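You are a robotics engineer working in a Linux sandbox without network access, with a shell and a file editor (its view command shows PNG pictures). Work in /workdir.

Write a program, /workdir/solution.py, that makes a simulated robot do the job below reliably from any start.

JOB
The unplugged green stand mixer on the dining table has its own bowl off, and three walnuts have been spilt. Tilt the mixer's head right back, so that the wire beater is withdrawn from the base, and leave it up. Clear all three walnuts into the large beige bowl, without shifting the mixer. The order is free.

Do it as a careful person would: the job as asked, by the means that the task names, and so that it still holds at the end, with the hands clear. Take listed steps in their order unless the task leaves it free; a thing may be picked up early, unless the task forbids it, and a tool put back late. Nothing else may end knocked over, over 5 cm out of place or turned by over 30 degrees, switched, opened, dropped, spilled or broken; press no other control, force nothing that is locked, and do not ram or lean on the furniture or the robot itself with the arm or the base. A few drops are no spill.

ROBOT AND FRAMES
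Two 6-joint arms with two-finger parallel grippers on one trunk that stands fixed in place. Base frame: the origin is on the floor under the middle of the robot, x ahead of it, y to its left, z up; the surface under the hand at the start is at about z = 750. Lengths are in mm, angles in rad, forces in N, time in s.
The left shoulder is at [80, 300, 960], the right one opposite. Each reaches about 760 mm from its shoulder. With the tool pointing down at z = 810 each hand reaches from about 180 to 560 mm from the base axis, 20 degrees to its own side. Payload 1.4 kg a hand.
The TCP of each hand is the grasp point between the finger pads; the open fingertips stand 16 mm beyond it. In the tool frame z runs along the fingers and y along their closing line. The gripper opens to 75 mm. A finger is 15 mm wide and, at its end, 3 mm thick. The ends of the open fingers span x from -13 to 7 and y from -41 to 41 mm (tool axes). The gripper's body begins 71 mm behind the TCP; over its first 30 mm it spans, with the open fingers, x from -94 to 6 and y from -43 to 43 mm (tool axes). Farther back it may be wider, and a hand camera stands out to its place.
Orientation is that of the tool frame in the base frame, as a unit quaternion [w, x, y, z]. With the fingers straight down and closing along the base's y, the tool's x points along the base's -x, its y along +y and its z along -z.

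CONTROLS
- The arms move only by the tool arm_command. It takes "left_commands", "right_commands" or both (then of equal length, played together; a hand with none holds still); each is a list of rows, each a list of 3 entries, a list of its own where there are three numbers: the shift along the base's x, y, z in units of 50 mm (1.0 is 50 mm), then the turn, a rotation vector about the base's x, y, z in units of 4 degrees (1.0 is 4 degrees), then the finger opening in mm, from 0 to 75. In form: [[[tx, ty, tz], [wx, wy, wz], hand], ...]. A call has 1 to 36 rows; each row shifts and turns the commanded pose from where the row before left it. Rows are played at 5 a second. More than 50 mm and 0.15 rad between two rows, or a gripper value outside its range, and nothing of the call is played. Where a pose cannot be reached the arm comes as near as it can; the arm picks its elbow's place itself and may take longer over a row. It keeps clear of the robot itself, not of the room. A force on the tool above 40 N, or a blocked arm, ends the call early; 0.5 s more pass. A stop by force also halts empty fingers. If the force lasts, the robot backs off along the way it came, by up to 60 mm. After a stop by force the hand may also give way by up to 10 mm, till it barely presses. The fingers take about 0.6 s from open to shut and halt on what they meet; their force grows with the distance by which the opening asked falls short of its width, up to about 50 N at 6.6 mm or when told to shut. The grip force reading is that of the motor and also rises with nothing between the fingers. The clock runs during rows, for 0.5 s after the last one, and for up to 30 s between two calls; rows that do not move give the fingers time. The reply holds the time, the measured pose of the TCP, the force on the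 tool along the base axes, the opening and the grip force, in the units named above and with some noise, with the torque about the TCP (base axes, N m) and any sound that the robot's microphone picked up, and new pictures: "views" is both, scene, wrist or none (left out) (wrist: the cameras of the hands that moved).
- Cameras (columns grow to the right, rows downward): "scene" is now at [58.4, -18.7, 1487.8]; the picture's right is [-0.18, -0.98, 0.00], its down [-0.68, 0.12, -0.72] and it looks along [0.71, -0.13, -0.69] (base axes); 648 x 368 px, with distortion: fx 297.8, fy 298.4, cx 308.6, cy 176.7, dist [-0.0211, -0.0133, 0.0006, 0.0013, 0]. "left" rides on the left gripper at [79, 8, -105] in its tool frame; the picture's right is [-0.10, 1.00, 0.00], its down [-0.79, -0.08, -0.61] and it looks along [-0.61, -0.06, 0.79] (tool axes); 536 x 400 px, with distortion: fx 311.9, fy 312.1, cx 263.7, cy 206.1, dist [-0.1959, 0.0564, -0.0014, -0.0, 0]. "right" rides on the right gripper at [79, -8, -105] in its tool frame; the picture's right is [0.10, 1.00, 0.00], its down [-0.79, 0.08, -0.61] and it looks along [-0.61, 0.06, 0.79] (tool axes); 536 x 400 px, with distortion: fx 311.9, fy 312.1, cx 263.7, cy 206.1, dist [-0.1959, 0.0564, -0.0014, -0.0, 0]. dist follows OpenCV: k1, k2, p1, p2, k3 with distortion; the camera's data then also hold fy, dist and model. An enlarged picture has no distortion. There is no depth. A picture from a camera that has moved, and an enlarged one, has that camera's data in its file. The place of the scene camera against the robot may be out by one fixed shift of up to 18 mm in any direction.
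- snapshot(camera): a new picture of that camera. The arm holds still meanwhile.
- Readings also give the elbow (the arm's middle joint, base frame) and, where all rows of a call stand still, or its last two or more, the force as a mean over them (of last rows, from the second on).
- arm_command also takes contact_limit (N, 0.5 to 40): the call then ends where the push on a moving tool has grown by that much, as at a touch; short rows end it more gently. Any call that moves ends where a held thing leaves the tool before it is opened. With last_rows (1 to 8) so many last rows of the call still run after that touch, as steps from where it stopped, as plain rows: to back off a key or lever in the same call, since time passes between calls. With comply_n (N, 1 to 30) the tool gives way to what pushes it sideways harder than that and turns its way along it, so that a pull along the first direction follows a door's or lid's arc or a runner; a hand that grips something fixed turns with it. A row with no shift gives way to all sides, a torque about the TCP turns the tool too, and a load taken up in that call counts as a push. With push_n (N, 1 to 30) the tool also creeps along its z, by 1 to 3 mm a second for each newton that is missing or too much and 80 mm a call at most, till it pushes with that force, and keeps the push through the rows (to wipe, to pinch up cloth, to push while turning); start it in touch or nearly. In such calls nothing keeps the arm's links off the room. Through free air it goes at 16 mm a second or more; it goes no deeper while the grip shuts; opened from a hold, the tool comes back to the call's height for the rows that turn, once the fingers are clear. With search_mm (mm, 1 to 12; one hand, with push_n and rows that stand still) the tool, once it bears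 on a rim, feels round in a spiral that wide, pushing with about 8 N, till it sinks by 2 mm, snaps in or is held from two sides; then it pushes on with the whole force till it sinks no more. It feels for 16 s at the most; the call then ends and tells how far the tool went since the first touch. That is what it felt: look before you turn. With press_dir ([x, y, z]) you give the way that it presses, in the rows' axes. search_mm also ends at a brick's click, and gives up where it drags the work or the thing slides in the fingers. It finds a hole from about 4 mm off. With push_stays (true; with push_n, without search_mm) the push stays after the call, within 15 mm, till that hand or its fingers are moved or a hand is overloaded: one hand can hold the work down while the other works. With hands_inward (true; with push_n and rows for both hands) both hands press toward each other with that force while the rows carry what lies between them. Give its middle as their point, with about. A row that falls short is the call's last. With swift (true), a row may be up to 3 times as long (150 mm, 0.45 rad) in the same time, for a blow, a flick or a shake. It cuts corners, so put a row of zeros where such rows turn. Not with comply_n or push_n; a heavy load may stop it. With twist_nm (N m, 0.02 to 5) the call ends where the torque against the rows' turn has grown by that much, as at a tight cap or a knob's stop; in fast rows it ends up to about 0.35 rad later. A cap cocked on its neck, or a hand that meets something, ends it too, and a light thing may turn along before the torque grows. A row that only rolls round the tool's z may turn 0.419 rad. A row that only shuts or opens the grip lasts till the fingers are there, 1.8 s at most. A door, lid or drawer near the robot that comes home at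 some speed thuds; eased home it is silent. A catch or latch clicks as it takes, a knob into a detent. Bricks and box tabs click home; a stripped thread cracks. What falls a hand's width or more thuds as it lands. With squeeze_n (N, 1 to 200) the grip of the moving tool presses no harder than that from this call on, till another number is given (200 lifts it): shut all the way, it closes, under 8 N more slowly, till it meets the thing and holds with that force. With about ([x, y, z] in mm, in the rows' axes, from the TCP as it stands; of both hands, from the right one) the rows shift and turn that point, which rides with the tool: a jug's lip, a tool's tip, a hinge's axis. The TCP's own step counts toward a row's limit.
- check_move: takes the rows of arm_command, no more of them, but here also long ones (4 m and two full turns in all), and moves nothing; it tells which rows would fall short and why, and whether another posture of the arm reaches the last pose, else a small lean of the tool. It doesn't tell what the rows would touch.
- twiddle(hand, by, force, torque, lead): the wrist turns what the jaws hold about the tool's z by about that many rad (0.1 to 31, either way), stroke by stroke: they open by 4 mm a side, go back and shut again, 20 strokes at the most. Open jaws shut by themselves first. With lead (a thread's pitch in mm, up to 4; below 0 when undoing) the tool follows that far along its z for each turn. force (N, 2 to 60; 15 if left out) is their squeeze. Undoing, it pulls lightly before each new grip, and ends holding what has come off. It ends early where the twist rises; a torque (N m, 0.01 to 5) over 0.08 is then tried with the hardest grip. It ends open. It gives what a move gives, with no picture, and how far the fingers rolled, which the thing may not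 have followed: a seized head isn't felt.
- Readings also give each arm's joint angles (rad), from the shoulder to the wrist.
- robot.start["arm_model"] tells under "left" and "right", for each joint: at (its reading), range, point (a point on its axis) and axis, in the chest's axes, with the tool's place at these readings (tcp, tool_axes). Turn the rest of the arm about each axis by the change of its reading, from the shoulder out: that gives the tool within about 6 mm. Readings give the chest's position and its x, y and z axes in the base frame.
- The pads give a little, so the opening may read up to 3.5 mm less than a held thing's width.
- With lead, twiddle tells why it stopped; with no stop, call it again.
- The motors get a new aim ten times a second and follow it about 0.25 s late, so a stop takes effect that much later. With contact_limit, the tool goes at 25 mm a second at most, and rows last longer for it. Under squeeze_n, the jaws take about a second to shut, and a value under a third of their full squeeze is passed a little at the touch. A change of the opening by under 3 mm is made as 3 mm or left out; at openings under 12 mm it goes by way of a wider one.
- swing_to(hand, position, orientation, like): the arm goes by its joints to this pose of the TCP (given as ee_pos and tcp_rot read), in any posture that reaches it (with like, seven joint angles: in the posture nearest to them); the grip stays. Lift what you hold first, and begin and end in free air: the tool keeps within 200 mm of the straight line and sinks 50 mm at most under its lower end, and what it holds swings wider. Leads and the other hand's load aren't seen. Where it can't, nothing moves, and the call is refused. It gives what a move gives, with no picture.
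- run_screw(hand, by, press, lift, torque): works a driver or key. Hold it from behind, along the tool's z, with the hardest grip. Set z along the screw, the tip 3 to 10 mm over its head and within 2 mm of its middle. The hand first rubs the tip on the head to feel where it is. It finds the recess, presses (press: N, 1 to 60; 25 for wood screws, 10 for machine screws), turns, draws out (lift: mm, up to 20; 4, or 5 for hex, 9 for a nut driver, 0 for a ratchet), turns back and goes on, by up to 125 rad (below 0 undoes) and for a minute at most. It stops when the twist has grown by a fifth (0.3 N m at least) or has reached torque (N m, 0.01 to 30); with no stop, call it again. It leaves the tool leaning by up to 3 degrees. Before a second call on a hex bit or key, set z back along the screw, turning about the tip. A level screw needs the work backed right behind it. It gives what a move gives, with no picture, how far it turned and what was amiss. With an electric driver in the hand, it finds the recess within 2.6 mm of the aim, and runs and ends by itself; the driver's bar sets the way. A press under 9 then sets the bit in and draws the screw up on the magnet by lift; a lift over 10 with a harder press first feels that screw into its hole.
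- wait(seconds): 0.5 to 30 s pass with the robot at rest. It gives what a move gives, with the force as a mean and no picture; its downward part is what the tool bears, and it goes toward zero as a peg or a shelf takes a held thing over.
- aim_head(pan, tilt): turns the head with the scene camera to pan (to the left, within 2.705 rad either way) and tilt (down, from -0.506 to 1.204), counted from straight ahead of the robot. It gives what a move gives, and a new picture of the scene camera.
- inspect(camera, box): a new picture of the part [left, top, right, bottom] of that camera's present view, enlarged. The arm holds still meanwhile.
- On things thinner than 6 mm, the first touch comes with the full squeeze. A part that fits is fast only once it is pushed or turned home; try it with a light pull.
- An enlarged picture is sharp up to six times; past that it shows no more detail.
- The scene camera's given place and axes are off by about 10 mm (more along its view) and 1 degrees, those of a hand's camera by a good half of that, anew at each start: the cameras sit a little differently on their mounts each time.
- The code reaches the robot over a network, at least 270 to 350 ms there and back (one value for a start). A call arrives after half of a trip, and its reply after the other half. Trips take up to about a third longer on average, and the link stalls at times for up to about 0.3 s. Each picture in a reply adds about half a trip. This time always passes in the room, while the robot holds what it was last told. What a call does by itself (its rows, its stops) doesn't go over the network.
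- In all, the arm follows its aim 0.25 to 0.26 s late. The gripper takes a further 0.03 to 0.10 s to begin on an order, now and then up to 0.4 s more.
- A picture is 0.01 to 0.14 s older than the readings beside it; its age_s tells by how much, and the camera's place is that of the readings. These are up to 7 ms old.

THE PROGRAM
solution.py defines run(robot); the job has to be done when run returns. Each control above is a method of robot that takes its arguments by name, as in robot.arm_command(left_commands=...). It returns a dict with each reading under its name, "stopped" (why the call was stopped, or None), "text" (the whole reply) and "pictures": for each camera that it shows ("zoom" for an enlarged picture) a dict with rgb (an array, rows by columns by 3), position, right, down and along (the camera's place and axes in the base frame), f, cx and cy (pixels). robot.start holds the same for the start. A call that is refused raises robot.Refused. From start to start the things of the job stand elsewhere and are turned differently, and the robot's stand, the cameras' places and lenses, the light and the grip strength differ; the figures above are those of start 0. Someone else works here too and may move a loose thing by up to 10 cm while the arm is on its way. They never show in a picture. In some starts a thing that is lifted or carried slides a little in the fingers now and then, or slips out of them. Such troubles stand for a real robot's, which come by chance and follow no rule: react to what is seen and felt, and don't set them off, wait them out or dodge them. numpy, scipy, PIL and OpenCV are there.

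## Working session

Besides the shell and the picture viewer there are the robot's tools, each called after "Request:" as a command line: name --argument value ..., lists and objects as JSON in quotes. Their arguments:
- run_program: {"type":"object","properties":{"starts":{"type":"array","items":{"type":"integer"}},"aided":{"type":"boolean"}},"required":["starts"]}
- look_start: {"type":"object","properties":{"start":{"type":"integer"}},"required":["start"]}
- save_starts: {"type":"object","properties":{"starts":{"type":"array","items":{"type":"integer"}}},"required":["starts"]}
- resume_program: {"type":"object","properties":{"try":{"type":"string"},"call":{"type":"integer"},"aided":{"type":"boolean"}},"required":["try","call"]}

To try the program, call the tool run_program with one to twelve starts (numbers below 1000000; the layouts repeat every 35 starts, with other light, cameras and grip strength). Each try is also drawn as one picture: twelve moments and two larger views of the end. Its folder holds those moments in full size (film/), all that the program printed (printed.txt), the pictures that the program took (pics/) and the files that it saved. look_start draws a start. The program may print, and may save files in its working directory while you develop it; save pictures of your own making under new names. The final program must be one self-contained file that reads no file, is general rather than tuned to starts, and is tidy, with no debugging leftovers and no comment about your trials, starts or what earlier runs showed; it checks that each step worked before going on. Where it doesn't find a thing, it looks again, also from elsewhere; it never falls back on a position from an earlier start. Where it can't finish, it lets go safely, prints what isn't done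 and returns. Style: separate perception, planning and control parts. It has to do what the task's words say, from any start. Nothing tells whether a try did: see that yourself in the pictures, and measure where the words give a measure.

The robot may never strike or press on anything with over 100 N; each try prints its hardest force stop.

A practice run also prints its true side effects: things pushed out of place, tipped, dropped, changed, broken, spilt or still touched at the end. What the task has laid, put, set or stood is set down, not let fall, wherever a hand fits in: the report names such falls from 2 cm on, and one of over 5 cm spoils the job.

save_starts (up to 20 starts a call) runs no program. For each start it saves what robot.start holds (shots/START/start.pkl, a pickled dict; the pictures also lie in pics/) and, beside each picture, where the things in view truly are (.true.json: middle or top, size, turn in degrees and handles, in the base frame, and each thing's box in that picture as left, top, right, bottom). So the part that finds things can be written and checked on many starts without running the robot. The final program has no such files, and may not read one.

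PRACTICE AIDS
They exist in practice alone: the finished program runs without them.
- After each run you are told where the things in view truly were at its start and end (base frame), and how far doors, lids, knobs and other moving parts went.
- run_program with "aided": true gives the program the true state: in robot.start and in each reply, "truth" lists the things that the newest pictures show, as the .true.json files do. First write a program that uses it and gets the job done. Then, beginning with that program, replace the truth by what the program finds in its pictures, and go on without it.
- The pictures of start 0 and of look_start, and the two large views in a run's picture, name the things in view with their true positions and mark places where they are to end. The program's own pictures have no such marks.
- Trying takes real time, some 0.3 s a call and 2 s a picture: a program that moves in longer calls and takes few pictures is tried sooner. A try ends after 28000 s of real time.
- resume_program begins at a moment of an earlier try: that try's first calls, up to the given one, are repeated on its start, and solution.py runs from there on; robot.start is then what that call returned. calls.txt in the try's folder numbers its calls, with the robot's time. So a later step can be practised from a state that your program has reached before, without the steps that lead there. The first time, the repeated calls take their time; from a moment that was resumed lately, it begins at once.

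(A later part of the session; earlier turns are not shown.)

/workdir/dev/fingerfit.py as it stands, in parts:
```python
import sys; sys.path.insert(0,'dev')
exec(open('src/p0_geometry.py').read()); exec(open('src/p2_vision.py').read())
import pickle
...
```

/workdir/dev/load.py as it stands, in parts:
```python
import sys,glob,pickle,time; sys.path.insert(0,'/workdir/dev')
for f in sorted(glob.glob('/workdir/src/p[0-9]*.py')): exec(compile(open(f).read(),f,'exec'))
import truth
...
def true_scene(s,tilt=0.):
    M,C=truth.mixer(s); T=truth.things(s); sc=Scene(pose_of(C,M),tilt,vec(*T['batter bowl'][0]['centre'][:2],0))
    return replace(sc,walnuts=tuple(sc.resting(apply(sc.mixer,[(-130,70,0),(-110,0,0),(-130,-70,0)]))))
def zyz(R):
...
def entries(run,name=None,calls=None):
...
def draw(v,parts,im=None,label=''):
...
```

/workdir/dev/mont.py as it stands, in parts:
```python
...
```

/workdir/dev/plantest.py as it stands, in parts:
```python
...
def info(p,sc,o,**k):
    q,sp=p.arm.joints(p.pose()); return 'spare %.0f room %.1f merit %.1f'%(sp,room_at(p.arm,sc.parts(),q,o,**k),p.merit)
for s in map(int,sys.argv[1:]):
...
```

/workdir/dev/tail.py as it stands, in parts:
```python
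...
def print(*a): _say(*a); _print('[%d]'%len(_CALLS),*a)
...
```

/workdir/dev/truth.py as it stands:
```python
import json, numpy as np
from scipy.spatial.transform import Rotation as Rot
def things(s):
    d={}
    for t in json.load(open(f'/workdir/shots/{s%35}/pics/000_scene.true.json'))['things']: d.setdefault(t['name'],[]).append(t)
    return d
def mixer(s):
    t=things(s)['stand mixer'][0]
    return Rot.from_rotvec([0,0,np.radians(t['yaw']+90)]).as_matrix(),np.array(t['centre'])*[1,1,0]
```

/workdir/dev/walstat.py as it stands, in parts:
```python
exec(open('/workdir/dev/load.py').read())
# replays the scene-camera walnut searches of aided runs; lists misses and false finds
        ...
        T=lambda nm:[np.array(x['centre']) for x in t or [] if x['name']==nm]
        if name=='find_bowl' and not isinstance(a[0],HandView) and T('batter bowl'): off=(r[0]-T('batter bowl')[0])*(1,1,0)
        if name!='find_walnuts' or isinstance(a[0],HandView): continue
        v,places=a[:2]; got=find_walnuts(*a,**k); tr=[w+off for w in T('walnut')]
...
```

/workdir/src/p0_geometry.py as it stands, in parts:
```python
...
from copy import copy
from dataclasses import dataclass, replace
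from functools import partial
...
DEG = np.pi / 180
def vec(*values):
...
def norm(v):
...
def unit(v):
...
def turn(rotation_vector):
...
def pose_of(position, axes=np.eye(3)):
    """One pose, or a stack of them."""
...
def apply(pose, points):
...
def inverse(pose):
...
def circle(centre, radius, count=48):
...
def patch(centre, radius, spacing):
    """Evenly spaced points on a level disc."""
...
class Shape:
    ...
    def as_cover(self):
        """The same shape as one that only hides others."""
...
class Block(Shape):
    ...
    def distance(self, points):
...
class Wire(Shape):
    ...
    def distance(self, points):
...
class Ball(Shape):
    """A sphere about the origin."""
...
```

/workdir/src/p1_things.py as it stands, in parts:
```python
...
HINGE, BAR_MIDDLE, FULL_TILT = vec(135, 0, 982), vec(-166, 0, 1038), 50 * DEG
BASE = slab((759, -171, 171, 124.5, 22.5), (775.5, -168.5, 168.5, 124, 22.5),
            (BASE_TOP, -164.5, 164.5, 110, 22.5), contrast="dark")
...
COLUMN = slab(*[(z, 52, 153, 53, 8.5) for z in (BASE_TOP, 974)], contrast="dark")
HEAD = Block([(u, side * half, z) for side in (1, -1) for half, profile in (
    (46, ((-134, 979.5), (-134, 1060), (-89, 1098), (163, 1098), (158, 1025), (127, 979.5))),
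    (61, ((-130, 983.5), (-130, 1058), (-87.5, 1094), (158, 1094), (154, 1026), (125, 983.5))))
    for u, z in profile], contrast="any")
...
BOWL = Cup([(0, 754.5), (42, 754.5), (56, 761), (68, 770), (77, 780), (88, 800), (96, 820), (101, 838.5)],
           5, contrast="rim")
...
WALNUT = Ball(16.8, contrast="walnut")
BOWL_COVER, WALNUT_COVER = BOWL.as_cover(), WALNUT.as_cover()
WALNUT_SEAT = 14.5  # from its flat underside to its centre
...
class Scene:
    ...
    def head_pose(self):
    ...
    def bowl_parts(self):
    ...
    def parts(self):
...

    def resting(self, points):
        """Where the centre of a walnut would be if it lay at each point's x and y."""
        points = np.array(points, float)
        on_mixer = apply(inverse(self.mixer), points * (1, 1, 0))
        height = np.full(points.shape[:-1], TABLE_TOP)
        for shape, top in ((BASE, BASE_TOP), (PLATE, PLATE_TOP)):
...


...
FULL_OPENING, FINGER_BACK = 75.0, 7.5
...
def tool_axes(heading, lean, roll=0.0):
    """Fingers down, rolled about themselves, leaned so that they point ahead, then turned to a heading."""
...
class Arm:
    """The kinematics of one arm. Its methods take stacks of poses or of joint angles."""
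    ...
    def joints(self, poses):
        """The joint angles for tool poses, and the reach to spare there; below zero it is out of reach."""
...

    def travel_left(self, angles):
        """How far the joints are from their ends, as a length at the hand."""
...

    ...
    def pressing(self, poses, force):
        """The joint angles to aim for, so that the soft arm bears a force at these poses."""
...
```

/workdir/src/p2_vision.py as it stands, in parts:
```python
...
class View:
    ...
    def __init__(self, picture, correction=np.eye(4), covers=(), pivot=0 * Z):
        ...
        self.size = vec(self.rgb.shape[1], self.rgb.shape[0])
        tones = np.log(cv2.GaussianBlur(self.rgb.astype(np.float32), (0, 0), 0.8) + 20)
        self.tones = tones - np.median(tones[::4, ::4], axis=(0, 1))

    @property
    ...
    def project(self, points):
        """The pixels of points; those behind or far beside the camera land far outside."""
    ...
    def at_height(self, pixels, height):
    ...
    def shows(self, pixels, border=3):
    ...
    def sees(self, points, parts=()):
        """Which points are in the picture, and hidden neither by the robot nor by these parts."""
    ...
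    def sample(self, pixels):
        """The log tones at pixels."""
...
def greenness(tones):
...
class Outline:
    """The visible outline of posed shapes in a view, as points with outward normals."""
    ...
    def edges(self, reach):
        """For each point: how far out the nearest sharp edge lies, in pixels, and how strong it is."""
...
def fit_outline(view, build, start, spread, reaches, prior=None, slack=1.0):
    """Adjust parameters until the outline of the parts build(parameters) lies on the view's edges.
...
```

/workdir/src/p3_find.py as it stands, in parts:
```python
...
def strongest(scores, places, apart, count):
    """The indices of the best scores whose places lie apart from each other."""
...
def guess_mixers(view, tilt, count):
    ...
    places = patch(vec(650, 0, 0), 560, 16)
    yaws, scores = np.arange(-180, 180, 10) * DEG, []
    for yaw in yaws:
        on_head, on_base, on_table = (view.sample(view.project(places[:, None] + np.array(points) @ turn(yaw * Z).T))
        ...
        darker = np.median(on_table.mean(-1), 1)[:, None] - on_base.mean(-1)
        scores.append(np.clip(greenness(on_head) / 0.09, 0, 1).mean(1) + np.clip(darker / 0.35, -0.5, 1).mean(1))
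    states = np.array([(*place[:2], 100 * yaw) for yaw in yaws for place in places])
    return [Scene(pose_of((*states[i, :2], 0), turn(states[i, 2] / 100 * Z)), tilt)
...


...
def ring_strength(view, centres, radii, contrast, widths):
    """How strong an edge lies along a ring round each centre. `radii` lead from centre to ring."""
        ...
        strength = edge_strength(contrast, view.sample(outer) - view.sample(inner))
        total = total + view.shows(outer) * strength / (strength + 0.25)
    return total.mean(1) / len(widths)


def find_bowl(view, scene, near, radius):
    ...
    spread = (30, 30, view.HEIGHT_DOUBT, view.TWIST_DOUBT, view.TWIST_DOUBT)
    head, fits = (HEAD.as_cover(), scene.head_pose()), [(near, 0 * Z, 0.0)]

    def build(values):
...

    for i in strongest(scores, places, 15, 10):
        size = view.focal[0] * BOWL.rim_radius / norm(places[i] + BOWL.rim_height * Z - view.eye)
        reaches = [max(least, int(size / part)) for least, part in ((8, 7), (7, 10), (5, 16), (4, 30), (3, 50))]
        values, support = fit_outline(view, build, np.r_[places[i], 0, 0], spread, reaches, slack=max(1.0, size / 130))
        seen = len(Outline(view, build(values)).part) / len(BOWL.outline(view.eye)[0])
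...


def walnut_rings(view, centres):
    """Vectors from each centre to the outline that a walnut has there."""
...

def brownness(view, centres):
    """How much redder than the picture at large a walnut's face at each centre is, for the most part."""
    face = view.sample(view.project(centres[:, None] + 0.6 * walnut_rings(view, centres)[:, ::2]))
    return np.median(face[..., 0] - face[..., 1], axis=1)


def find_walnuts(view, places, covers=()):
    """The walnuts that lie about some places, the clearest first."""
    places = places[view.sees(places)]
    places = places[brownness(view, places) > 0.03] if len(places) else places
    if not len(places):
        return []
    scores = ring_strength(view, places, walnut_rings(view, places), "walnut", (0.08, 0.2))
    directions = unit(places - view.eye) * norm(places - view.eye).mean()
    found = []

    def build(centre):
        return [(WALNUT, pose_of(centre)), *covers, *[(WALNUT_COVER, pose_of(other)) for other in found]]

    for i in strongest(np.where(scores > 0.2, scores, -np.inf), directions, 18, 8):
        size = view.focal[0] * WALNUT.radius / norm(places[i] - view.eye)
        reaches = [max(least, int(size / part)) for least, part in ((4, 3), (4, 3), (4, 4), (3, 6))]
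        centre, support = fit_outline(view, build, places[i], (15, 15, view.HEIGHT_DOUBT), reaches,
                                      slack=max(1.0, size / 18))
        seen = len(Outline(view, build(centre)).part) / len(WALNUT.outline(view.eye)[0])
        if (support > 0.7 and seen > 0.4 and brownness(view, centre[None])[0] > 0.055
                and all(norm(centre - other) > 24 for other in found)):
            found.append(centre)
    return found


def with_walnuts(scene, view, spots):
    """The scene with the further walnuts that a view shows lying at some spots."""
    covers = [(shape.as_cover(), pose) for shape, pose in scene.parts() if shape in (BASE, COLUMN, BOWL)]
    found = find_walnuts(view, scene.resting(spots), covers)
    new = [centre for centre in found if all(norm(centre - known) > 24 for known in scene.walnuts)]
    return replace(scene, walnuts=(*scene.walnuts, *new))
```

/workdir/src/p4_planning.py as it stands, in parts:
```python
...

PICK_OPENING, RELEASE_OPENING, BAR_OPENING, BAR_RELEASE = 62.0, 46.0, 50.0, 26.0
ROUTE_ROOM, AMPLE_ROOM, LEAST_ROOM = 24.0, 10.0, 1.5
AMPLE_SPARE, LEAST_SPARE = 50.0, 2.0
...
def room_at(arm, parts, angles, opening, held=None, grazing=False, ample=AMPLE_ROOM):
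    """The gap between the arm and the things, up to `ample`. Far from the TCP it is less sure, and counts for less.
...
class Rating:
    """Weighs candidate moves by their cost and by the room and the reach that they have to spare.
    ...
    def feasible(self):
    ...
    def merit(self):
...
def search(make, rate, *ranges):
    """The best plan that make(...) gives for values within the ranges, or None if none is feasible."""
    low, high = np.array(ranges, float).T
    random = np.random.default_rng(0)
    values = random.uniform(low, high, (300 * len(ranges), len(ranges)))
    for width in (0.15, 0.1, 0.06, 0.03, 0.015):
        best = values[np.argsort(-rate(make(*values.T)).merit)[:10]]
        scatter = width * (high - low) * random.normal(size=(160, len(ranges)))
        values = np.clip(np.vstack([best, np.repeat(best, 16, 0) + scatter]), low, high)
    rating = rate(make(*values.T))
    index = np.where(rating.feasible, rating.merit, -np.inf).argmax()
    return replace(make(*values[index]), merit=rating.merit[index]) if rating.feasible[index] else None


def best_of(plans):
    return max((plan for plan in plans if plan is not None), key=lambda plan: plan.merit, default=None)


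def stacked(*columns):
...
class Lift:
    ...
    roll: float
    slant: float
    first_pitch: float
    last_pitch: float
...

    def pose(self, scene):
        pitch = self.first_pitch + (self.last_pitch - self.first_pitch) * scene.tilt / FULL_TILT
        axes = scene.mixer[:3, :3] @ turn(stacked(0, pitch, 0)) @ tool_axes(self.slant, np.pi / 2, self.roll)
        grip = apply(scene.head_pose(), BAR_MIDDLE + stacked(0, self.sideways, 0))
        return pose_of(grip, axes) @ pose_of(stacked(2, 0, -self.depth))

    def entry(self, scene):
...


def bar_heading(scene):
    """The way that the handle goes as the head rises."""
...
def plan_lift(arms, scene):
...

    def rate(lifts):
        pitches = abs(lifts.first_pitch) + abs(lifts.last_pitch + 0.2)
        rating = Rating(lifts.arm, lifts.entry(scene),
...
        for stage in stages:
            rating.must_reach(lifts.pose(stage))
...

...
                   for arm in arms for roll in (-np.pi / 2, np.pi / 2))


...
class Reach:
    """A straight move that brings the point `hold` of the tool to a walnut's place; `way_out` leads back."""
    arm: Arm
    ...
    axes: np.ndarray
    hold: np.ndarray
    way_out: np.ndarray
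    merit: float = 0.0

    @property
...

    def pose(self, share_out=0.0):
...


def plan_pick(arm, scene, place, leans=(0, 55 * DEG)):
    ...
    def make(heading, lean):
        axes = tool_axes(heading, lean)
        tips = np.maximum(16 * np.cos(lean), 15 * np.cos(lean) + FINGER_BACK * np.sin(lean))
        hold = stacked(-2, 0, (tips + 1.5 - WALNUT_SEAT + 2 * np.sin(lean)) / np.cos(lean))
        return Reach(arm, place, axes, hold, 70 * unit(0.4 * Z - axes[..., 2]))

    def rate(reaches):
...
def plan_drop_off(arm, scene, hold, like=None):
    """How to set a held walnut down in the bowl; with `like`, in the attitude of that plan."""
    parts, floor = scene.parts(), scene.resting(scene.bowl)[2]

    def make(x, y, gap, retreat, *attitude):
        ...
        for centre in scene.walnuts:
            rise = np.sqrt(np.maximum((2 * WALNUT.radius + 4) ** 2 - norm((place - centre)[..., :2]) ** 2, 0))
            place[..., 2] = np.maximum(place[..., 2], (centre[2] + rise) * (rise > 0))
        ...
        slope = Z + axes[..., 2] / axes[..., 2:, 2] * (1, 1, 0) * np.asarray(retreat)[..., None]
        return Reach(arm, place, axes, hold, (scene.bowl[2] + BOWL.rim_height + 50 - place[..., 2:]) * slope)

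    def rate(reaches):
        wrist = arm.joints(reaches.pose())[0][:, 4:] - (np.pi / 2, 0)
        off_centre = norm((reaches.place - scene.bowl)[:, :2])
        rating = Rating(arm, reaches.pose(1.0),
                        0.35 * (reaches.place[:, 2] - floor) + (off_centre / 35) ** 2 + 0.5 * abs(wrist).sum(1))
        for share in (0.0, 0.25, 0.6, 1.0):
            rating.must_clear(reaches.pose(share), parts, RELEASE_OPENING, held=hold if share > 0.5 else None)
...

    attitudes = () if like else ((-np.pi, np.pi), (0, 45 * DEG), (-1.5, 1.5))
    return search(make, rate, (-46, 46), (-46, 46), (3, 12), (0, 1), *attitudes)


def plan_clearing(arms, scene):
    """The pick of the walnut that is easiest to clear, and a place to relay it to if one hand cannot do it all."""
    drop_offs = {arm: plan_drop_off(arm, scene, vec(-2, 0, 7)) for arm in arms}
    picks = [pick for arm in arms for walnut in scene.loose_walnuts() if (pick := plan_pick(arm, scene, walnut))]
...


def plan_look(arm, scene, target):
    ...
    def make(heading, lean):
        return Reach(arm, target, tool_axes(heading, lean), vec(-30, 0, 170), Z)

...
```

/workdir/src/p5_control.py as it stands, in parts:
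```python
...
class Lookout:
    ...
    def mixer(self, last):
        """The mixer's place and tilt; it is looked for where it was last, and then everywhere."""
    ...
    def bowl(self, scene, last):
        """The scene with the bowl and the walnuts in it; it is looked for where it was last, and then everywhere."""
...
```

View /tmp/m.png

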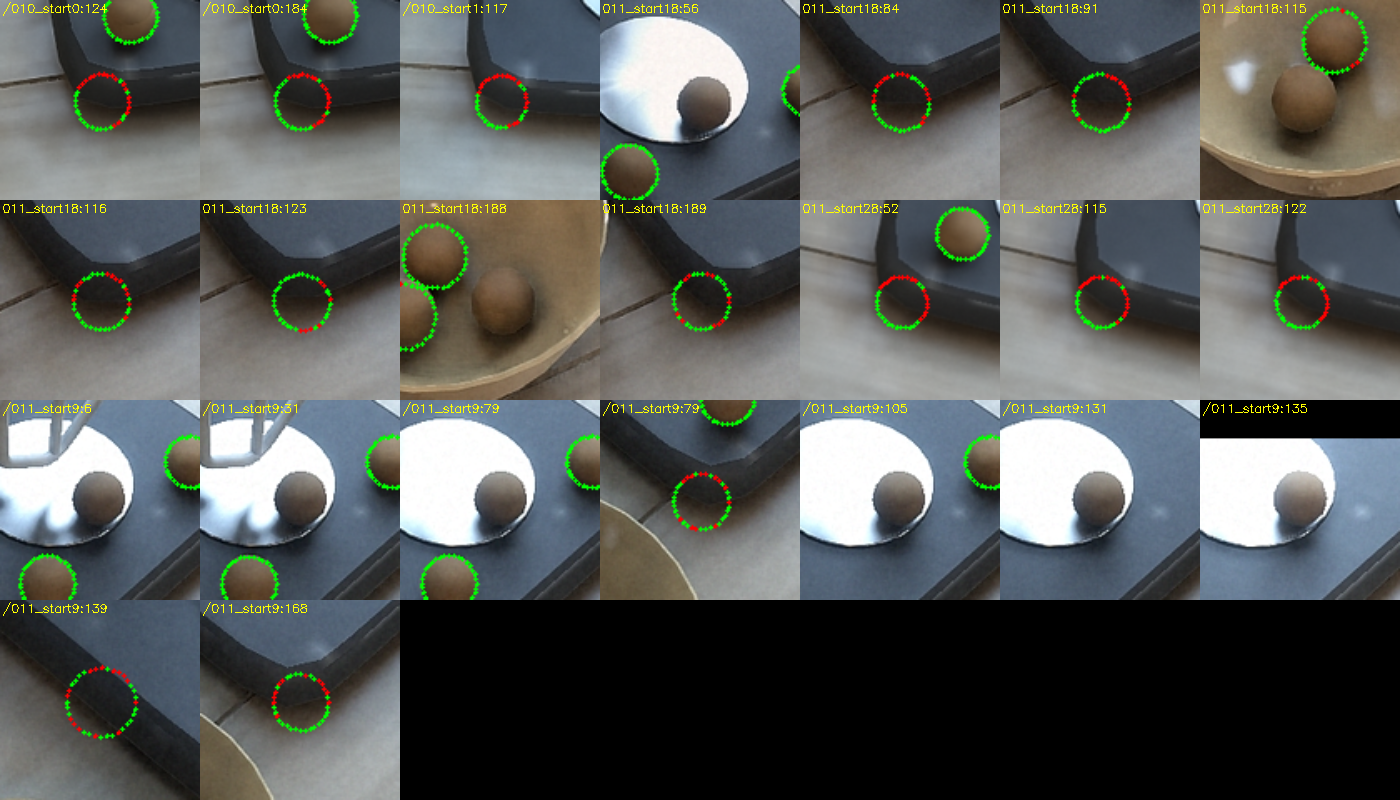

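```bash
cd /workdir; cat > dev/walfeat.py <<'E'
exec(open('/workdir/dev/load.py').read())
rows=[]
def feats(v,c,build):
    o=Outline(v,build(c)); size=v.focal[0]*WALNUT.radius/norm(c-v.eye); slack=max(1,size/18)
    if len(o.part)<12: return None
    off,st=o.edges(max(3,int(size/6))); on=abs(off)<1.8*slack
    ring=walnut_rings(v,c[None])[0]; pts=np.vstack([c+f*ring[::2] for f in(.3,.65)]); px=v.project(pts).round().astype(int)
    px=np.clip(px,0,v.size.astype(int)-1); im=cv2.GaussianBlur(v.rgb.astype(np.float32),(0,0),1.2); col=im[px[:,1],px[:,0]]
    L=np.log(col+4); rg=L[:,0]-L[:,1]; gb=L[:,1]-L[:,2]; med=np.median(np.log(im[::4,::4]+4),axis=(0,1))
    return dict(sup=np.mean(on&(st>.04)),sup2=np.mean(on&(st>.1)),mean=np.mean(on*st/(st+.2)),seen=len(o.part)/36,br=brownness(v,c[None])[0],rg=np.median(rg),gb=np.median(gb),rglow=np.percentile(rg,20),lum=np.median(col),mrg=med[0]-med[1],mgb=med[1]-med[2],size=size)
for run in sys.argv[1:]:
    off=None; sc=None; last=None
    for name,c,a,k,r,t in entries(run):
        T=lambda nm:[np.array(x['centre']) for x in t or [] if x['name']==nm]
        if name=='find_bowl' and not isinstance(a[0],HandView) and T('batter bowl'): off=(r[0]-T('batter bowl')[0])*(1,1,0); sc=replace(a[1],bowl=r[0],walnuts=())
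        if name!='find_walnuts': continue
        v=a[0]; hand=isinstance(v,HandView); tr=[w+off*(not hand) for w in T('walnut')]
        if not hand and c%2: continue
        covers=[(s.as_cover(),p) for s,p in sc.parts() if s in (BASE,COLUMN,BOWL)] if (len(a)>2) else []
        pl=a[1]
        if not hand:
            pl=sc.resting(patch(v.at_height(v.size/2,770),420,4)); pl=pl[v.sees(pl,sc.parts()[1:])]
            loc=apply(inverse(sc.mixer),pl); rad=norm((pl-sc.bowl)[:,:2]); pl=pl[(BASE.distance(loc)>10)&((rad<70)|(rad>75))]
        pl=pl[v.sees(pl)]
        if not len(pl): continue
        s=ring_strength(v,pl,walnut_rings(v,pl),'walnut',(.08,.2)); d=unit(pl-v.eye)*norm(pl-v.eye).mean(); got=[]
        build=lambda c:[(WALNUT,pose_of(c)),*covers]
        for i in strongest(np.where(s>.15,s,-np.inf),d,18,14 if not hand else 5):
            size=v.focal[0]*WALNUT.radius/norm(pl[i]-v.eye)
            ce,_=fit_outline(v,build,pl[i],(15,15,v.HEIGHT_DOUBT),[max(l,int(size/p)) for l,p in((4,3),(4,3),(4,4),(3,6))],slack=max(1,size/18))
            if any(norm(ce-g)<8 for g in got): continue
            got.append(ce); f=feats(v,ce,build)
            if f:
                e=min([norm(ce-w) for w in tr] or [99]); p=v.project(ce); r_=int(f['size']*1.8)
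                crop=cv2.resize(cv2.getRectSubPix(v.rgb,(2*r_,2*r_),tuple(map(float,p))),(64,64))
                rows.append(dict(f,run=run[-11:],call=c,hand=hand,err=e,score=s[i],crop=crop))
pickle.dump(rows,open('/tmp/walfeat.pkl','wb')); print(len(rows))
E
time python3 dev/walfeat.py runs/010_* runs/011_*
cat > /tmp/t.py <<'E'
import pickle,numpy as np,cv2
R=pickle.load(open('/tmp/walfeat.pkl','rb'))
im=np.full((900,1500,3),255,np.uint8)
for j,hand in enumerate((False,True)):
  for i,(fx,fy,sx,sy) in enumerate((('sup','br',(0.3,1),(-.1,.35)),('mean','rg',(0,.8),(-.2,.6)),('gb','rg',(-.3,.7),(-.2,.6)))):
    ox,oy=i*500,j*450; cv2.rectangle(im,(ox+10,oy+10),(ox+490,oy+440),(0,0,0)); cv2.putText(im,f'{fx}{sx} vs {fy}{sy} hand={hand}',(ox+14,oy+24),0,.45,(0,0,0))
    for r in sorted(R,key=lambda r:-r['err']):
        if r['hand']!=hand or (i==2 and r['sup']<.6): continue
        true=r['err']<(19 if hand else 8)
        cv2.circle(im,(int(ox+10+480*np.clip((r[fx]-sx[0])/(sx[1]-sx[0]),0,1)),int(oy+440-430*np.clip((r[fy]-sy[0])/(sy[1]-sy[0]),0,1))),2,(0,160,0) if true else (0,0,255),-1)
cv2.imwrite('/tmp/m.png',im)
E
python3 /tmp/t.py
```

```text
1453
real	0m33.194s
user	0m42.899s
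sys	0m1.966s
```

View /tmp/m.png

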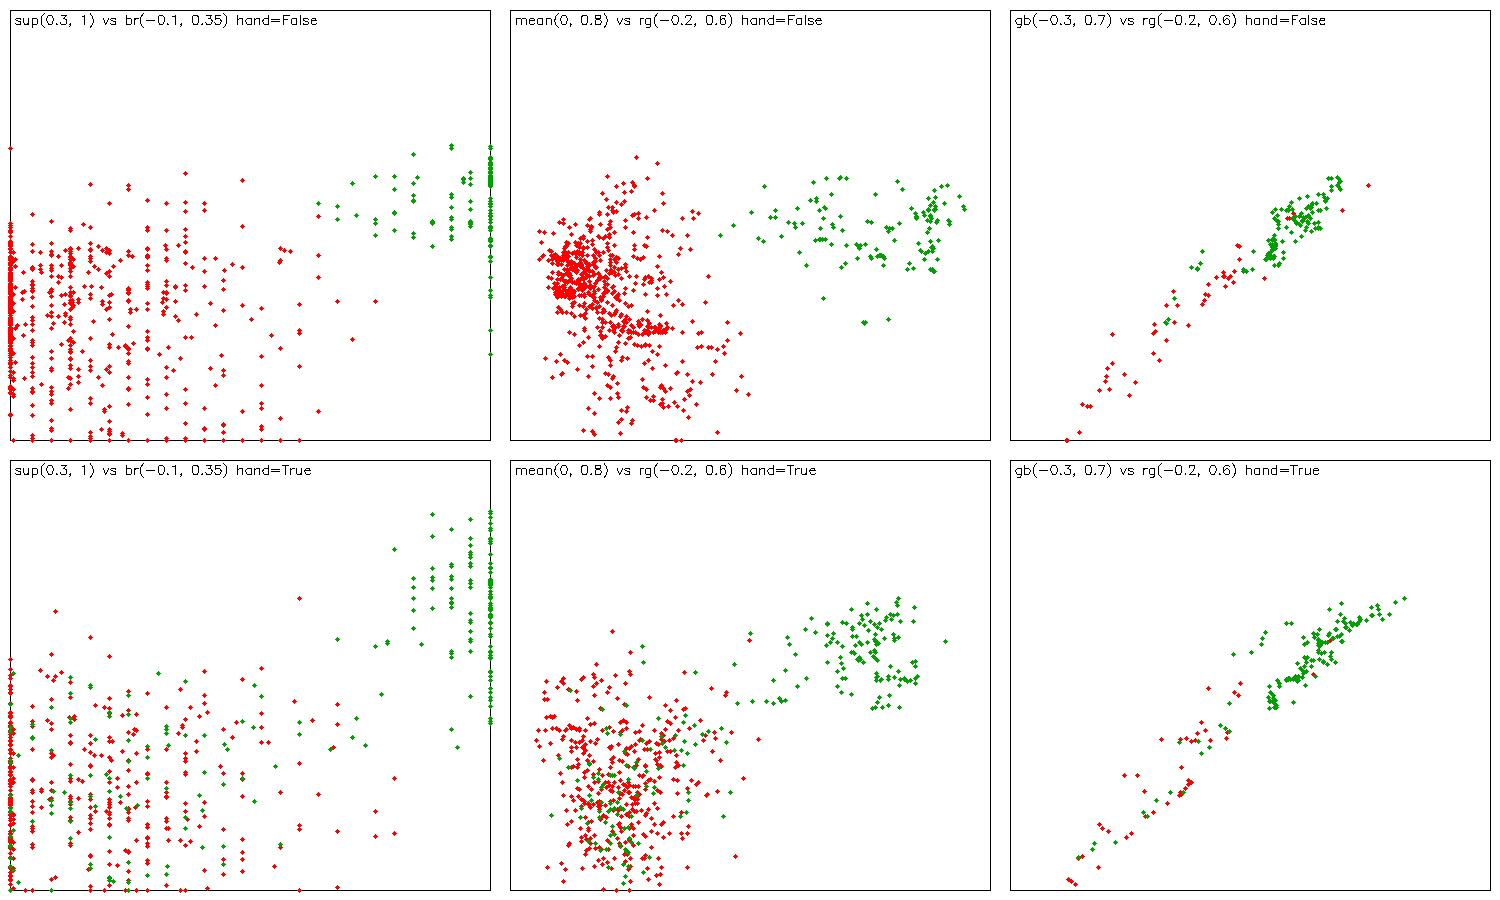

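```bash
cd /workdir; python3 - <<'E'
def sub(p,*pairs):
    p='/workdir/src/'+p; s=open(p).read()
    for a,b in pairs:
        assert s.count(a)==1,(p,a,s.count(a))
        s=s.replace(a,b)
    open(p,'w').write(s)
open('/workdir/dev/sub.py','w').write('''def sub(p,*pairs):
    p='/workdir/src/'+p; s=open(p).read()
    for a,b in pairs:
        assert s.count(a)==1,(p,a,s.count(a))
        s=s.replace(a,b)
    open(p,'w').write(s)
''')
sub('p2_vision.py',('''        tones = np.log(cv2.GaussianBlur(self.rgb.astype(np.float32), (0, 0), 0.8) + 20)
        self.tones = tones - np.median(tones[::4, ::4], axis=(0, 1))
''','''        self.tones = np.log(cv2.GaussianBlur(self.rgb.astype(np.float32), (0, 0), 0.8) + 20)
'''))
s=open('/workdir/src/p3_find.py').read()
i=s.index('def brownness'); j=s.index('def with_walnuts')
s=s[:i]+'''def brownness(view, centres):
    """How much more red than green a walnut's face at each centre is, for the most part."""
    face = view.sample(view.project(centres[:, None] + 0.6 * walnut_rings(view, centres)[:, ::2]))
    return np.median(face[..., 0] - face[..., 1], axis=1)


def fit_walnut(view, place, covers):
    """The centre of the walnut whose outline lies nearest to a place, and how much it looks like a walnut."""
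    def build(centre):
        return [(WALNUT, pose_of(centre)), *covers]

    size = view.focal[0] * WALNUT.radius / norm(place - view.eye)
    reaches = [max(least, int(size / part)) for least, part in ((4, 3), (4, 3), (4, 4), (3, 6))]
    slack = max(1.0, size / 18)
    centre, support = fit_outline(view, build, place, (15, 15, view.HEIGHT_DOUBT), reaches, slack=slack)
    outline = Outline(view, build(centre))
    if support < 0.7 or len(outline.part) < 15:
        return centre, 0.0
    offset, strength = outline.edges(reaches[-1])
    clarity = np.mean((abs(offset) < 1.8 * slack) * strength / (strength + 0.2))
    return centre, clarity + 0.6 * min(brownness(view, centre[None])[0], 0.2)


def find_walnuts(view, places, covers=()):
    """The walnuts that lie about some places, the clearest first."""
    places = places[view.sees(places)]
    places = places[brownness(view, places) > -0.04] if len(places) else places
    if not len(places):
        return []
    scores = ring_strength(view, places, walnut_rings(view, places), "walnut", (0.08, 0.2))
    directions = unit(places - view.eye) * norm(places - view.eye).mean()
    starts = places[strongest(np.where(scores > 0.15, scores, -np.inf), directions, 11, 14)]
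    found = []
    for centre, likeness in sorted((fit_walnut(view, start, covers) for start in starts), key=lambda fit: -fit[1]):
        hiding = [(WALNUT_COVER, pose_of(other)) for other in found]
        if hiding and view.sees(centre[None], hiding)[0] and not view.sees(centre + walnut_rings(view, centre[None])[0], hiding).all():
            centre, likeness = fit_walnut(view, centre, [*covers, *hiding])
        if likeness > 0.45 and view.sees(centre[None], hiding)[0] and all(norm(centre - other) > 26 for other in found):
            found.append(centre)
    return found


'''+s[j:]
open('/workdir/src/p3_find.py','w').write(s)
sub('p3_find.py',('''    found = find_walnuts(view, scene.resting(spots), covers)
    new = [centre for centre in found if all(norm(centre - known) > 24 for known in scene.walnuts)]
''','''    places = scene.resting(spots)
    found = find_walnuts(view, places[scene.has_room(places)], covers)
    new = [c for c in found if scene.has_room(c) and all(norm(c - known) > 26 for known in scene.walnuts)]
'''),
('''    yaws, scores = np.arange(-180, 180, 10) * DEG, []
''','''    yaws, scores, cast = np.arange(-180, 180, 10) * DEG, [], np.median(greenness(view.tones))
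'''),
('''        scores.append(np.clip(greenness(on_head) / 0.09, 0, 1).mean(1) + np.clip(darker / 0.35, -0.5, 1).mean(1))
''','''        greener = greenness(on_head) - cast
        scores.append(np.clip(greener / 0.09, 0, 1).mean(1) + np.clip(darker / 0.35, -0.5, 1).mean(1))
'''),
('''        total = total + view.shows(outer) * strength / (strength + 0.25)
    return total.mean(1) / len(widths)
''','''        shown = view.shows(outer)
        total = total + (shown * strength / (strength + 0.25)).mean(1) / np.maximum(shown.mean(1), 0.6)
    return total / len(widths)
'''),
('''    for i in strongest(scores, places, 15, 10):
        size = view.focal[0] * BOWL.rim_radius / norm(places[i] + BOWL.rim_height * Z - view.eye)
''','''    for start in (near, *places[strongest(scores, places, 15, 10)]):
        size = view.focal[0] * BOWL.rim_radius / norm(start + BOWL.rim_height * Z - view.eye)
'''),
('np.r_[places[i], 0, 0], spread','np.r_[start, 0, 0], spread'),
('''    head, fits = (HEAD.as_cover(), scene.head_pose()), [(near, 0 * Z, 0.0)]
''','''    head, fits = (HEAD.as_cover(), scene.head_pose()), []
'''))
sub('p1_things.py',('''    def resting(self, points):
''','''    def has_room(self, centres):
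        """Whether a walnut could lie at each centre without cutting into the mixer or the bowl."""
        solids = [(BASE, self.mixer), (COLUMN, self.mixer), *self.bowl_parts()]
        return np.min([shape.distance(apply(inverse(pose), centres)) for shape, pose in solids], 0) > 7

    def resting(self, points):
'''))
E
cat > dev/walstat.py <<'E'
exec(open('/workdir/dev/load.py').read())
# replays the walnut searches of aided runs; lists misses and false finds
import collections
ims=[]; n=collections.Counter(); LK={True:[],False:[]}; E=[]
for run in sys.argv[1:]:
    off=None
    for name,c,a,k,r,t in entries(run):
        T=lambda nm:[np.array(x['centre']) for x in t or [] if x['name']==nm]
        if name=='find_bowl' and T('batter bowl'):
            if not isinstance(a[0],HandView): off=(r[0]-T('batter bowl')[0])*(1,1,0); sc=replace(a[1],bowl=r[0],walnuts=())
        if name!='find_walnuts': continue
        v,places=a[:2]; hand=isinstance(v,HandView); tr=[w+off*(not hand) for w in T('walnut')]; tol=20 if hand else 9
        if len(a)>2 and not hand: got=with_walnuts(sc,v,places).walnuts
        else: got=find_walnuts(*a,**k)
        cov=a[2] if len(a)>2 else []
        want=[w for w in tr if norm(places-w).min()<(9 if len(a)>2 else 3) and v.sees(w[None],cov)[0]]
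        miss=[w for w in want if all(norm(w-g)>tol for g in got)]; false=[g for g in got if all(norm(w-g)>tol for w in tr)]
        n['want',hand]+=len(want); n['miss',hand]+=len(miss); n['false',hand]+=len(false)
        LK[hand]+=[round(float(fit_walnut(v,g,cov)[1]),2) for g in got]
        if miss or false:
            print(run[-11:],c,'*'*hand,'miss',[w.round().tolist() for w in miss],'false',[w.round().tolist() for w in false])
            for w in miss+false:
                p=v.project(w).astype(int); im=v.rgb[:,:,::-1].copy()
                for g in got: im=draw(v,[(WALNUT,pose_of(g))],im)
                im=np.pad(im,((80,80),(80,80),(0,0)))[p[1]+10:p[1]+150,p[0]+10:p[0]+150]; im=cv2.resize(im,(200,200)); cv2.putText(im,f'{run[-11:]}:{c}',(2,12),0,.4,(0,255,255)); ims.append(im)
print(n,[sorted(l)[:8] for l in LK.values()])
if ims:
    while len(ims)%7: ims.append(ims[0]*0)
    cv2.imwrite('/tmp/m.png',np.vstack([np.hstack(ims[i:i+7]) for i in range(0,min(len(ims),28),7)]))
E
time python3 dev/walstat.py runs/010_* runs/011_*; python3 dev/showbowl.py /tmp/m2.png 011_start29:78,100,123,171,220,245
```

```text
/010_start0 189 * miss [] false [[567.0, -89.0, 822.0]]
Counter({('want', False): 178, ('want', True): 122, ('false', True): 1, ('miss', False): 0, ('false', False): 0, ('miss', True): 0}) [[0.0, 0.48, 0.49, 0.52, 0.52, 0.54, 0.54, 0.58], [0.49, 0.51, 0.52, 0.52, 0.52, 0.53, 0.53, 0.55]]
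011_start29 78 [699.9 181.2   5. ] [-2. -1.  0.] 0.96 [[697.0, 178.0, 796.0]] eye [518.3 210.9 933.1]
011_start29 100 [700.3 180.3   4.8] [-1.9 -1.4  0. ] 0.94 [[697.0, 178.0, 796.0]] eye [506.1 226.6 918.4]
011_start29 123 [699.  181.6   5.1] [-2.2 -1.4  0. ] 0.99 [[697.0, 178.0, 796.0]] eye [530.2 203.3 916.8]
011_start29 171 [700.4 178.8   5. ] [-1.7 -1.4  0. ] 0.99 [[697.0, 178.0, 796.0]] eye [529.7 202.8 917.6]
011_start29 220 [699.  181.    5.3] [-2.2 -1.3  0. ] 1.0 [[697.0, 178.0, 796.0]] eye [531.4 209.4 919.7]
011_start29 245 [699.4 181.    5.2] [-2.1 -1.3  0. ] 0.99 [[697.0, 178.0, 796.0]] eye [528.4 190.6 919.9]
real	0m32.490s
user	0m45.658s
sys	0m0.741s
```

```bash
cd /workdir; python3 - <<'E'
exec(open('/workdir/dev/sub.py').read())
s=open('/workdir/src/p3_find.py').read()
i=s.index('    found = []\n    for centre, likeness'); j=s.index('def with_walnuts')
s=s[:i]+'''    fits, found = sorted((fit_walnut(view, start, covers) for start in starts), key=lambda fit: -fit[1]), []
    for start, _ in fits:
        nearer = [(WALNUT_COVER, pose_of(other)) for other in found]
        centre, likeness = fit_walnut(view, start, [*covers, *nearer])
        if likeness > 0.45 and view.sees(centre[None], nearer)[0] and all(norm(centre - c) > 26 for c in found):
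            found.append(centre)
    return found


'''+s[j:]
open('/workdir/src/p3_find.py','w').write(s)
sub('p4_planning.py',
('''    slant: float
    first_pitch''','''    first_slant: float
    last_slant: float
    first_pitch'''),
('''        pitch = self.first_pitch + (self.last_pitch - self.first_pitch) * scene.tilt / FULL_TILT
        axes = scene.mixer[:3, :3] @ turn(stacked(0, pitch, 0)) @ tool_axes(self.slant, np.pi / 2, self.roll)
''','''        share = scene.tilt / FULL_TILT
        slant = (1 - share) * self.first_slant + share * self.last_slant
        pitch = (1 - share) * self.first_pitch + share * self.last_pitch
        axes = scene.mixer[:3, :3] @ turn(stacked(0, pitch, 0)) @ tool_axes(slant, np.pi / 2, self.roll)
'''),
('''        rating = Rating(lifts.arm, lifts.entry(scene),
                        4 * abs(lifts.slant) + 2 * pitches + abs(lifts.sideways) / 16 + (lifts.depth - 5) / 4)
''','''        slants = abs(lifts.first_slant) + abs(lifts.last_slant) + abs(lifts.last_slant - lifts.first_slant)
        rating = Rating(lifts.arm, lifts.entry(scene),
                        2 * slants + 2 * pitches + abs(lifts.sideways) / 16 + (lifts.depth - 5) / 4)
'''),
('''    return best_of(search(partial(Lift, arm, roll), rate, (-0.9, 0.9), (-0.4, 0.25), (-0.6, 0.3), (-15, 15), (5, 8))
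                   for arm in arms for roll in (-np.pi / 2, np.pi / 2))
''','''    ranges = (-0.6, 0.6), (-0.6, 0.6), (-0.4, 0.25), (-0.6, 0.3), (-12, 12), (5, 8)
    return best_of(search(partial(Lift, arm, roll), rate, *ranges) for arm in arms for roll in (-np.pi / 2, np.pi / 2))
'''),
('''        tips = np.maximum(16 * np.cos(lean), 15 * np.cos(lean) + FINGER_BACK * np.sin(lean))
        hold = stacked(-2, 0, (tips + 1.5 - WALNUT_SEAT + 2 * np.sin(lean)) / np.cos(lean))
        return Reach(arm, place, axes, hold, 70 * unit(0.4 * Z - axes[..., 2]))
''','''        return Reach(arm, place, axes, 70 * unit(0.4 * Z - axes[..., 2]))
'''),
('''    """A straight move that brings the point `hold` of the tool to a walnut's place; `way_out` leads back."""''',
 '''    """A straight move that brings the point `hold` of the tool to a place; `way_out` leads back."""'''),
('''    hold: np.ndarray
    way_out: np.ndarray
''','''    way_out: np.ndarray
    hold: np.ndarray = field(default_factory=WALNUT_HOLD.copy)
'''),
('''PICK_OPENING, RELEASE_OPENING, BAR_OPENING, BAR_RELEASE = 62.0, 46.0, 50.0, 26.0
''','''PICK_OPENING, RELEASE_OPENING, BAR_OPENING, BAR_RELEASE = 62.0, 44.0, 50.0, 26.0
WALNUT_HOLD = vec(-0.5, 0, 7)  # held here, a walnut's underside stands about 3 mm beyond the fingertips
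'''),
("return Reach(arm, target, tool_axes(heading, lean), vec(-30, 0, 170), Z)","return Reach(arm, target, tool_axes(heading, lean), Z, vec(-30, 0, 170))"),
("plan_drop_off(arm, scene, vec(-2, 0, 7)) for","plan_drop_off(arm, scene, WALNUT_HOLD) for"),
('''        return Reach(arm, place, axes, hold, (scene.bowl[2] + BOWL.rim_height + 50 - place[..., 2:]) * slope)
''','''        return Reach(arm, place, axes, (scene.bowl[2] + BOWL.rim_height + 50 - place[..., 2:]) * slope, hold)
'''),
('''        off_centre = norm((reaches.place - scene.bowl)[:, :2])
        rating = Rating(arm, reaches.pose(1.0),
                        0.35 * (reaches.place[:, 2] - floor) + (off_centre / 35) ** 2 + 0.5 * abs(wrist).sum(1))
''','''        off_centre, fall = norm((reaches.place - scene.bowl)[:, :2]), reaches.place[:, 2] - floor
        rating = Rating(arm, reaches.pose(1.0), np.interp(fall, (0, 13, 22, 60), (0, 3, 12, 20))
                        + (off_centre / 40) ** 2 + 0.5 * abs(wrist).sum(1))
'''),
('''    attitudes = () if like else ((-np.pi, np.pi), (0, 45 * DEG), (-1.5, 1.5))
    return search(make, rate, (-46, 46), (-46, 46), (3, 12), (0, 1), *attitudes)
''','''    outward = arm.heading_to(scene.bowl)
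    attitudes = () if like else ((outward - 0.8, outward + 0.8), (0, 50 * DEG), (-1.6, 1.6))
    return search(make, rate, (-46, 46), (-46, 46), (3, 9), (0, 1), *attitudes)
'''),
('''    parts, floor = scene.parts(), scene.resting(scene.bowl)[2]
''','''    parts = [(WALNUT_CORE if shape is WALNUT else shape, pose) for shape, pose in scene.parts()]
    floor = scene.resting(scene.bowl)[2]
'''),
("(2 * WALNUT.radius + 4) ** 2","(2 * WALNUT.radius + 2) ** 2"),
)
sub('p0_geometry.py',("import dataclass, replace","import dataclass, field, replace"))
sub('p1_things.py',('''BOWL_COVER, WALNUT_COVER''','''WALNUT_CORE = Ball(WALNUT.radius - 3)  # a walnut that may be brushed
BOWL_COVER, WALNUT_COVER'''),
('''    def travel_left(self''','''    def heading_to(self, point):
        return np.arctan2(*(point - self.root)[1::-1])

    def travel_left(self'''))
E
cat > /tmp/t.py <<'E'
exec(open('/workdir/dev/load.py').read())
arms=[Arm('left'),Arm('right')]
for s in (0,1,2,6,9,18,28,29):
    sc=true_scene(s); l=plan_lift(arms,sc); a=l.arm
    st=[replace(sc,tilt=x) for x in (0,FULL_TILT/2,FULL_TILT)]
    print(s,a.name,np.degrees([l.roll,l.first_slant,l.last_slant,l.first_pitch,l.last_pitch]),round(l.sideways),round(l.depth),round(l.merit,1),'spare',[round(float(a.joints(l.pose(x))[1])) for x in st],'flex15',[round(float(abs(a.pressing(l.pose(x),15*bar_heading(x))-a.joints(l.pose(x))[0]).max()),2) for x in st])
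for s,dx in ((29,0),(29,5),(29,-5),(0,0),(1,0),(2,0),(6,0)):
    sc=replace(true_scene(s,FULL_TILT),walnuts=()); sc=replace(sc,bowl=sc.bowl+dx*X); a=arms[0]
    for k in range(3):
        d=plan_drop_off(a,sc,WALNUT_HOLD)
        if not d: print(s,'none'); break
        q,sp=a.joints(d.pose()); print(s,d.place-sc.bowl,zyz(d.axes),'spare %.0f room %.1f merit %.1f'%(sp,room_at(a,sc.parts(),q,44),d.merit))
        p=d.place-sc.bowl; p[:2]*=min(1,37/norm(p[:2])); sc=replace(sc,walnuts=(*sc.walnuts,sc.resting(p+sc.bowl)))
E
python3 /tmp/t.py
```

```text
0 right [-90.   -8.5   6.8   0.3 -19.2] 0 6 -1.6 spare [98, 81, 50] flex15 [0.25, 0.21, 0.06]
1 right [-90.   -0.8  -0.8  -0.3 -10.5] 0 5 -0.3 spare [97, 83, 50] flex15 [0.25, 0.2, 0.09]
2 right [-90.    2.8  16.2  -0.1 -14.5] 0 6 -2.4 spare [97, 76, 38] flex15 [0.22, 0.2, 0.09]
6 right [-90.   30.    0.4  -2.5 -17.8] 2 8 -7.3 spare [63, 109, 13] flex15 [0.25, 0.23, 0.08]
9 right [ 90.   -0.7 -12.5  -0.5 -15.1] 4 5 -2.3 spare [96, 79, 37] flex15 [0.25, 0.21, 0.08]
18 left [-90.  -18.2 -18.6   0.4 -17.1] 1 7 -9.3 spare [56, 53, 10] flex15 [0.25, 0.21, 0.12]
28 right [-90.   -0.3  16.    0.2 -18.7] 0 8 -4.0 spare [98, 76, 27] flex15 [0.25, 0.21, 0.07]
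29 left [-90.  -15.4   7.2  -0.9 -19.3] 0 6 -2.9 spare [96, 84, 39] flex15 [0.25, 0.21, 0.06]
29 [-15.4  -4.  779.9] [-14.  39.  -9.] spare 22 room 4.6 merit -9.2
29 [-12.3 -13.7 810.9] [-15.  46.  -8.] spare 43 room 8.3 merit -16.5
29 [ 11.5  43.6 784.5] [-5. 42. 46.] spare 23 room 4.1 merit -12.2
29 [-15.4   0.6 778.9] [-9. 41. -1.] spare 24 room 3.6 merit -10.0
29 [ -5.  -43.6 784.9] [-13.  43. -41.] spare 23 room 2.9 merit -11.7
29 [-12.4 -11.7 809.7] [-19.  47.  -9.] spare 41 room 6.8 merit -16.8
29 [-17.3  -1.2 777.1] [-18.  37.  -6.] spare 20 room 4.6 merit -8.8
29 [ 16.1  38.4 780.5] [-23.  44.  33.] spare 28 room 2.5 merit -13.5
29 [  0.6 -43.8 784.4] [-11.  44. -43.] spare 34 room 2.5 merit -11.1
0 [-20.7  10.5 780.4] [-31.  18.  -0.] spare 53 room 9.3 merit -2.9
0 [  7.2 -27.2 780.9] [ 22.  30. -19.] spare 63 room 4.2 merit -6.3
0 [ 33.2  20.2 780.4] [-26.  18.  87.] spare 53 room 4.2 merit -7.2
1 [-22.1   1.4 780.5] [-6. 14.  0.] spare 68 room 9.6 merit -2.6
1 [ 20.4 -11.7 779.5] [-24.  16.  35.] spare 42 room 6.1 merit -5.9
1 [ 19.2  26.1 781. ] [-5. 17. 68.] spare 66 room 4.0 merit -6.4
2 [ -9.8   0.4 779.1] [-5.  7.  0.] spare 115 room 9.2 merit -2.2
2 [ 25.9  -4.7 780.5] [ -1.  14. -25.] spare 110 room 5.3 merit -4.2
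2 [-13.1 -34.8 783.6] [ -5.   3. -69.] spare 124 room 6.4 merit -5.2
6 [-12.7   8.7 779.8] [-29.   7.   0.] spare 151 room 9.7 merit -2.2
6 [ 14.7 -18.2 779.5] [-46.  13. -21.] spare 135 room 7.6 merit -3.8
6 [-27.2 -23.1 784.9] [-47.   2. -90.] spare 153 room 6.4 merit -5.3
```

```bash
cd /workdir; python3 - <<'E'
exec(open('/workdir/dev/sub.py').read())
sub('p4_planning.py',('''    """The best plan that make(...) gives for values within the ranges, or None if none is feasible."""
    low, high = np.array(ranges, float).T
    random = np.random.default_rng(0)
    values = random.uniform(low, high, (300 * len(ranges), len(ranges)))
    for width in (0.15, 0.1, 0.06, 0.03, 0.015):
        best = values[np.argsort(-rate(make(*values.T)).merit)[:10]]
        scatter = width * (high - low) * random.normal(size=(160, len(ranges)))
        values = np.clip(np.vstack([best, np.repeat(best, 16, 0) + scatter]), low, high)
''','''    """The best plan that make(...) gives for values within the ranges, or None if none is feasible.

    Ever fewer of the best random candidates are improved, each by itself, in ever smaller steps.
    """
    low, high = np.array(ranges, float).T
    size, random = len(ranges), np.random.default_rng(0)
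    values = random.uniform(low, high, (50 * size ** 2, size))
    merits = rate(make(*values.T)).merit
    for share, width in ((20, 0.12), (14, 0.08), (9, 0.06), (5, 0.04), (3, 0.03), (2, 0.02), (1, 0.015), (1, 0.01)):
        best = values[np.argsort(-merits)[:share * size]]
        steps = width * (high - low) * random.normal(size=(len(best), 10, size))
        steps[:, 0] = 0
        tries = np.clip(best[:, None] + steps, low, high)
        merits = rate(make(*tries.reshape(-1, size).T)).merit.reshape(len(best), -1)
        values, merits = tries[np.arange(len(best)), merits.argmax(1)], merits.max(1)
'''))
E
time python3 /tmp/t.py
```

```text
0 right [-90.   -8.    8.2   0.1 -15.1] 0 5 -1.5 spare [98, 84, 48] flex15 [0.25, 0.22, 0.08]
1 right [-90.   -0.3  -0.7  -0.9 -12.2] 0 5 -0.1 spare [95, 81, 52] flex15 [0.25, 0.2, 0.08]
2 right [-90.    2.6  14.9   0.3 -15.4] 0 6 -2.4 spare [99, 75, 36] flex15 [0.22, 0.2, 0.08]
6 right [-90.   30.    0.1  -0.6 -19. ] 1 8 -7.2 spare [63, 109, 14] flex15 [0.25, 0.23, 0.07]
9 right [ 90.   -0.5 -13.8   0.1 -15.2] 0 6 -2.2 spare [98, 79, 37] flex15 [0.24, 0.21, 0.09]
18 left [-90.  -18.1 -20.   -2.5 -17.3] 1 8 -8.9 spare [55, 56, 13] flex15 [0.24, 0.21, 0.12]
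28 right [-90.    0.8  18.   -0.4 -15.3] -1 8 -4.0 spare [96, 80, 27] flex15 [0.25, 0.22, 0.09]
29 left [-90.  -15.1   8.1  -1.2 -15.2] 0 5 -2.8 spare [95, 87, 36] flex15 [0.25, 0.22, 0.09]
29 [-15.6   0.7 778.9] [-13.  40.  -3.] spare 28 room 3.9 merit -9.1
29 [ -7.9 -46.  785.8] [-25.  46. -49.] spare 31 room 3.3 merit -12.3
29 [ -0.   41.2 781.6] [-4. 43. 31.] spare 32 room 1.4 merit -11.5
29 [-14.6   4.6 778.6] [-10.  40.   3.] spare 23 room 3.8 merit -9.9
29 [ -6.6 -42.2 783.7] [-12.  44. -34.] spare 27 room 3.9 merit -11.6
29 [ 12.6  41.7 781.5] [-11.  45.  35.] spare 26 room 2.1 merit -14.1
29 [-12.8  10.2 779.5] [-13.  39.   7.] spare 27 room 4.7 merit -8.5
29 [-12.2 -37.9 782.8] [-18.  44. -32.] spare 36 room 3.9 merit -10.4
29 [ 17.8  43.5 785.6] [-5. 46. 52.] spare 39 room 1.6 merit -12.9
0 [-20.5   8.8 780.5] [-19.  17.  -1.] spare 52 room 9.4 merit -2.7
0 [ 13.4 -31.8 780.9] [  1.  14. -89.] spare 46 room 5.8 merit -6.5
0 [ 25.9  14.2 780.9] [-60.  28.  25.] spare 44 room 4.0 merit -6.9
1 [-23.    2.5 781. ] [-6. 18. -0.] spare 83 room 9.7 merit -2.7
1 [ 11.5   6.9 783.7] [  2.  14. -31.] spare 46 room 6.8 merit -5.2
1 [ 20.2 -27.6 781.9] [  5.  14. -77.] spare 62 room 4.6 merit -6.1
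2 [-13.5  -4.5 780.6] [11.  8.  4.] spare 119 room 10.0 merit -2.2
2 [ 21.    3.3 780.3] [12. 13. 12.] spare 106 room 7.5 merit -4.0
2 [-14.7  30.3 785. ] [-71.   0.   0.] spare 116 room 8.2 merit -4.5
6 [ -9.7   4.2 780.7] [-18.   8.   2.] spare 148 room 10.0 merit -2.1
6 [ 25.3  -0.2 783. ] [-10.  13.  22.] spare 135 room 7.3 merit -4.1
6 [ -7.7 -31.1 782.9] [ -1.   0. -77.] spare 59 room 7.4 merit -4.3<sys>:0: UserWarning: Gimbal lock detected. Setting third angle to zero since it is not possible to uniquely determine all angles.

real	3m18.721s
user	2m58.952s
sys	0m18.693s
```

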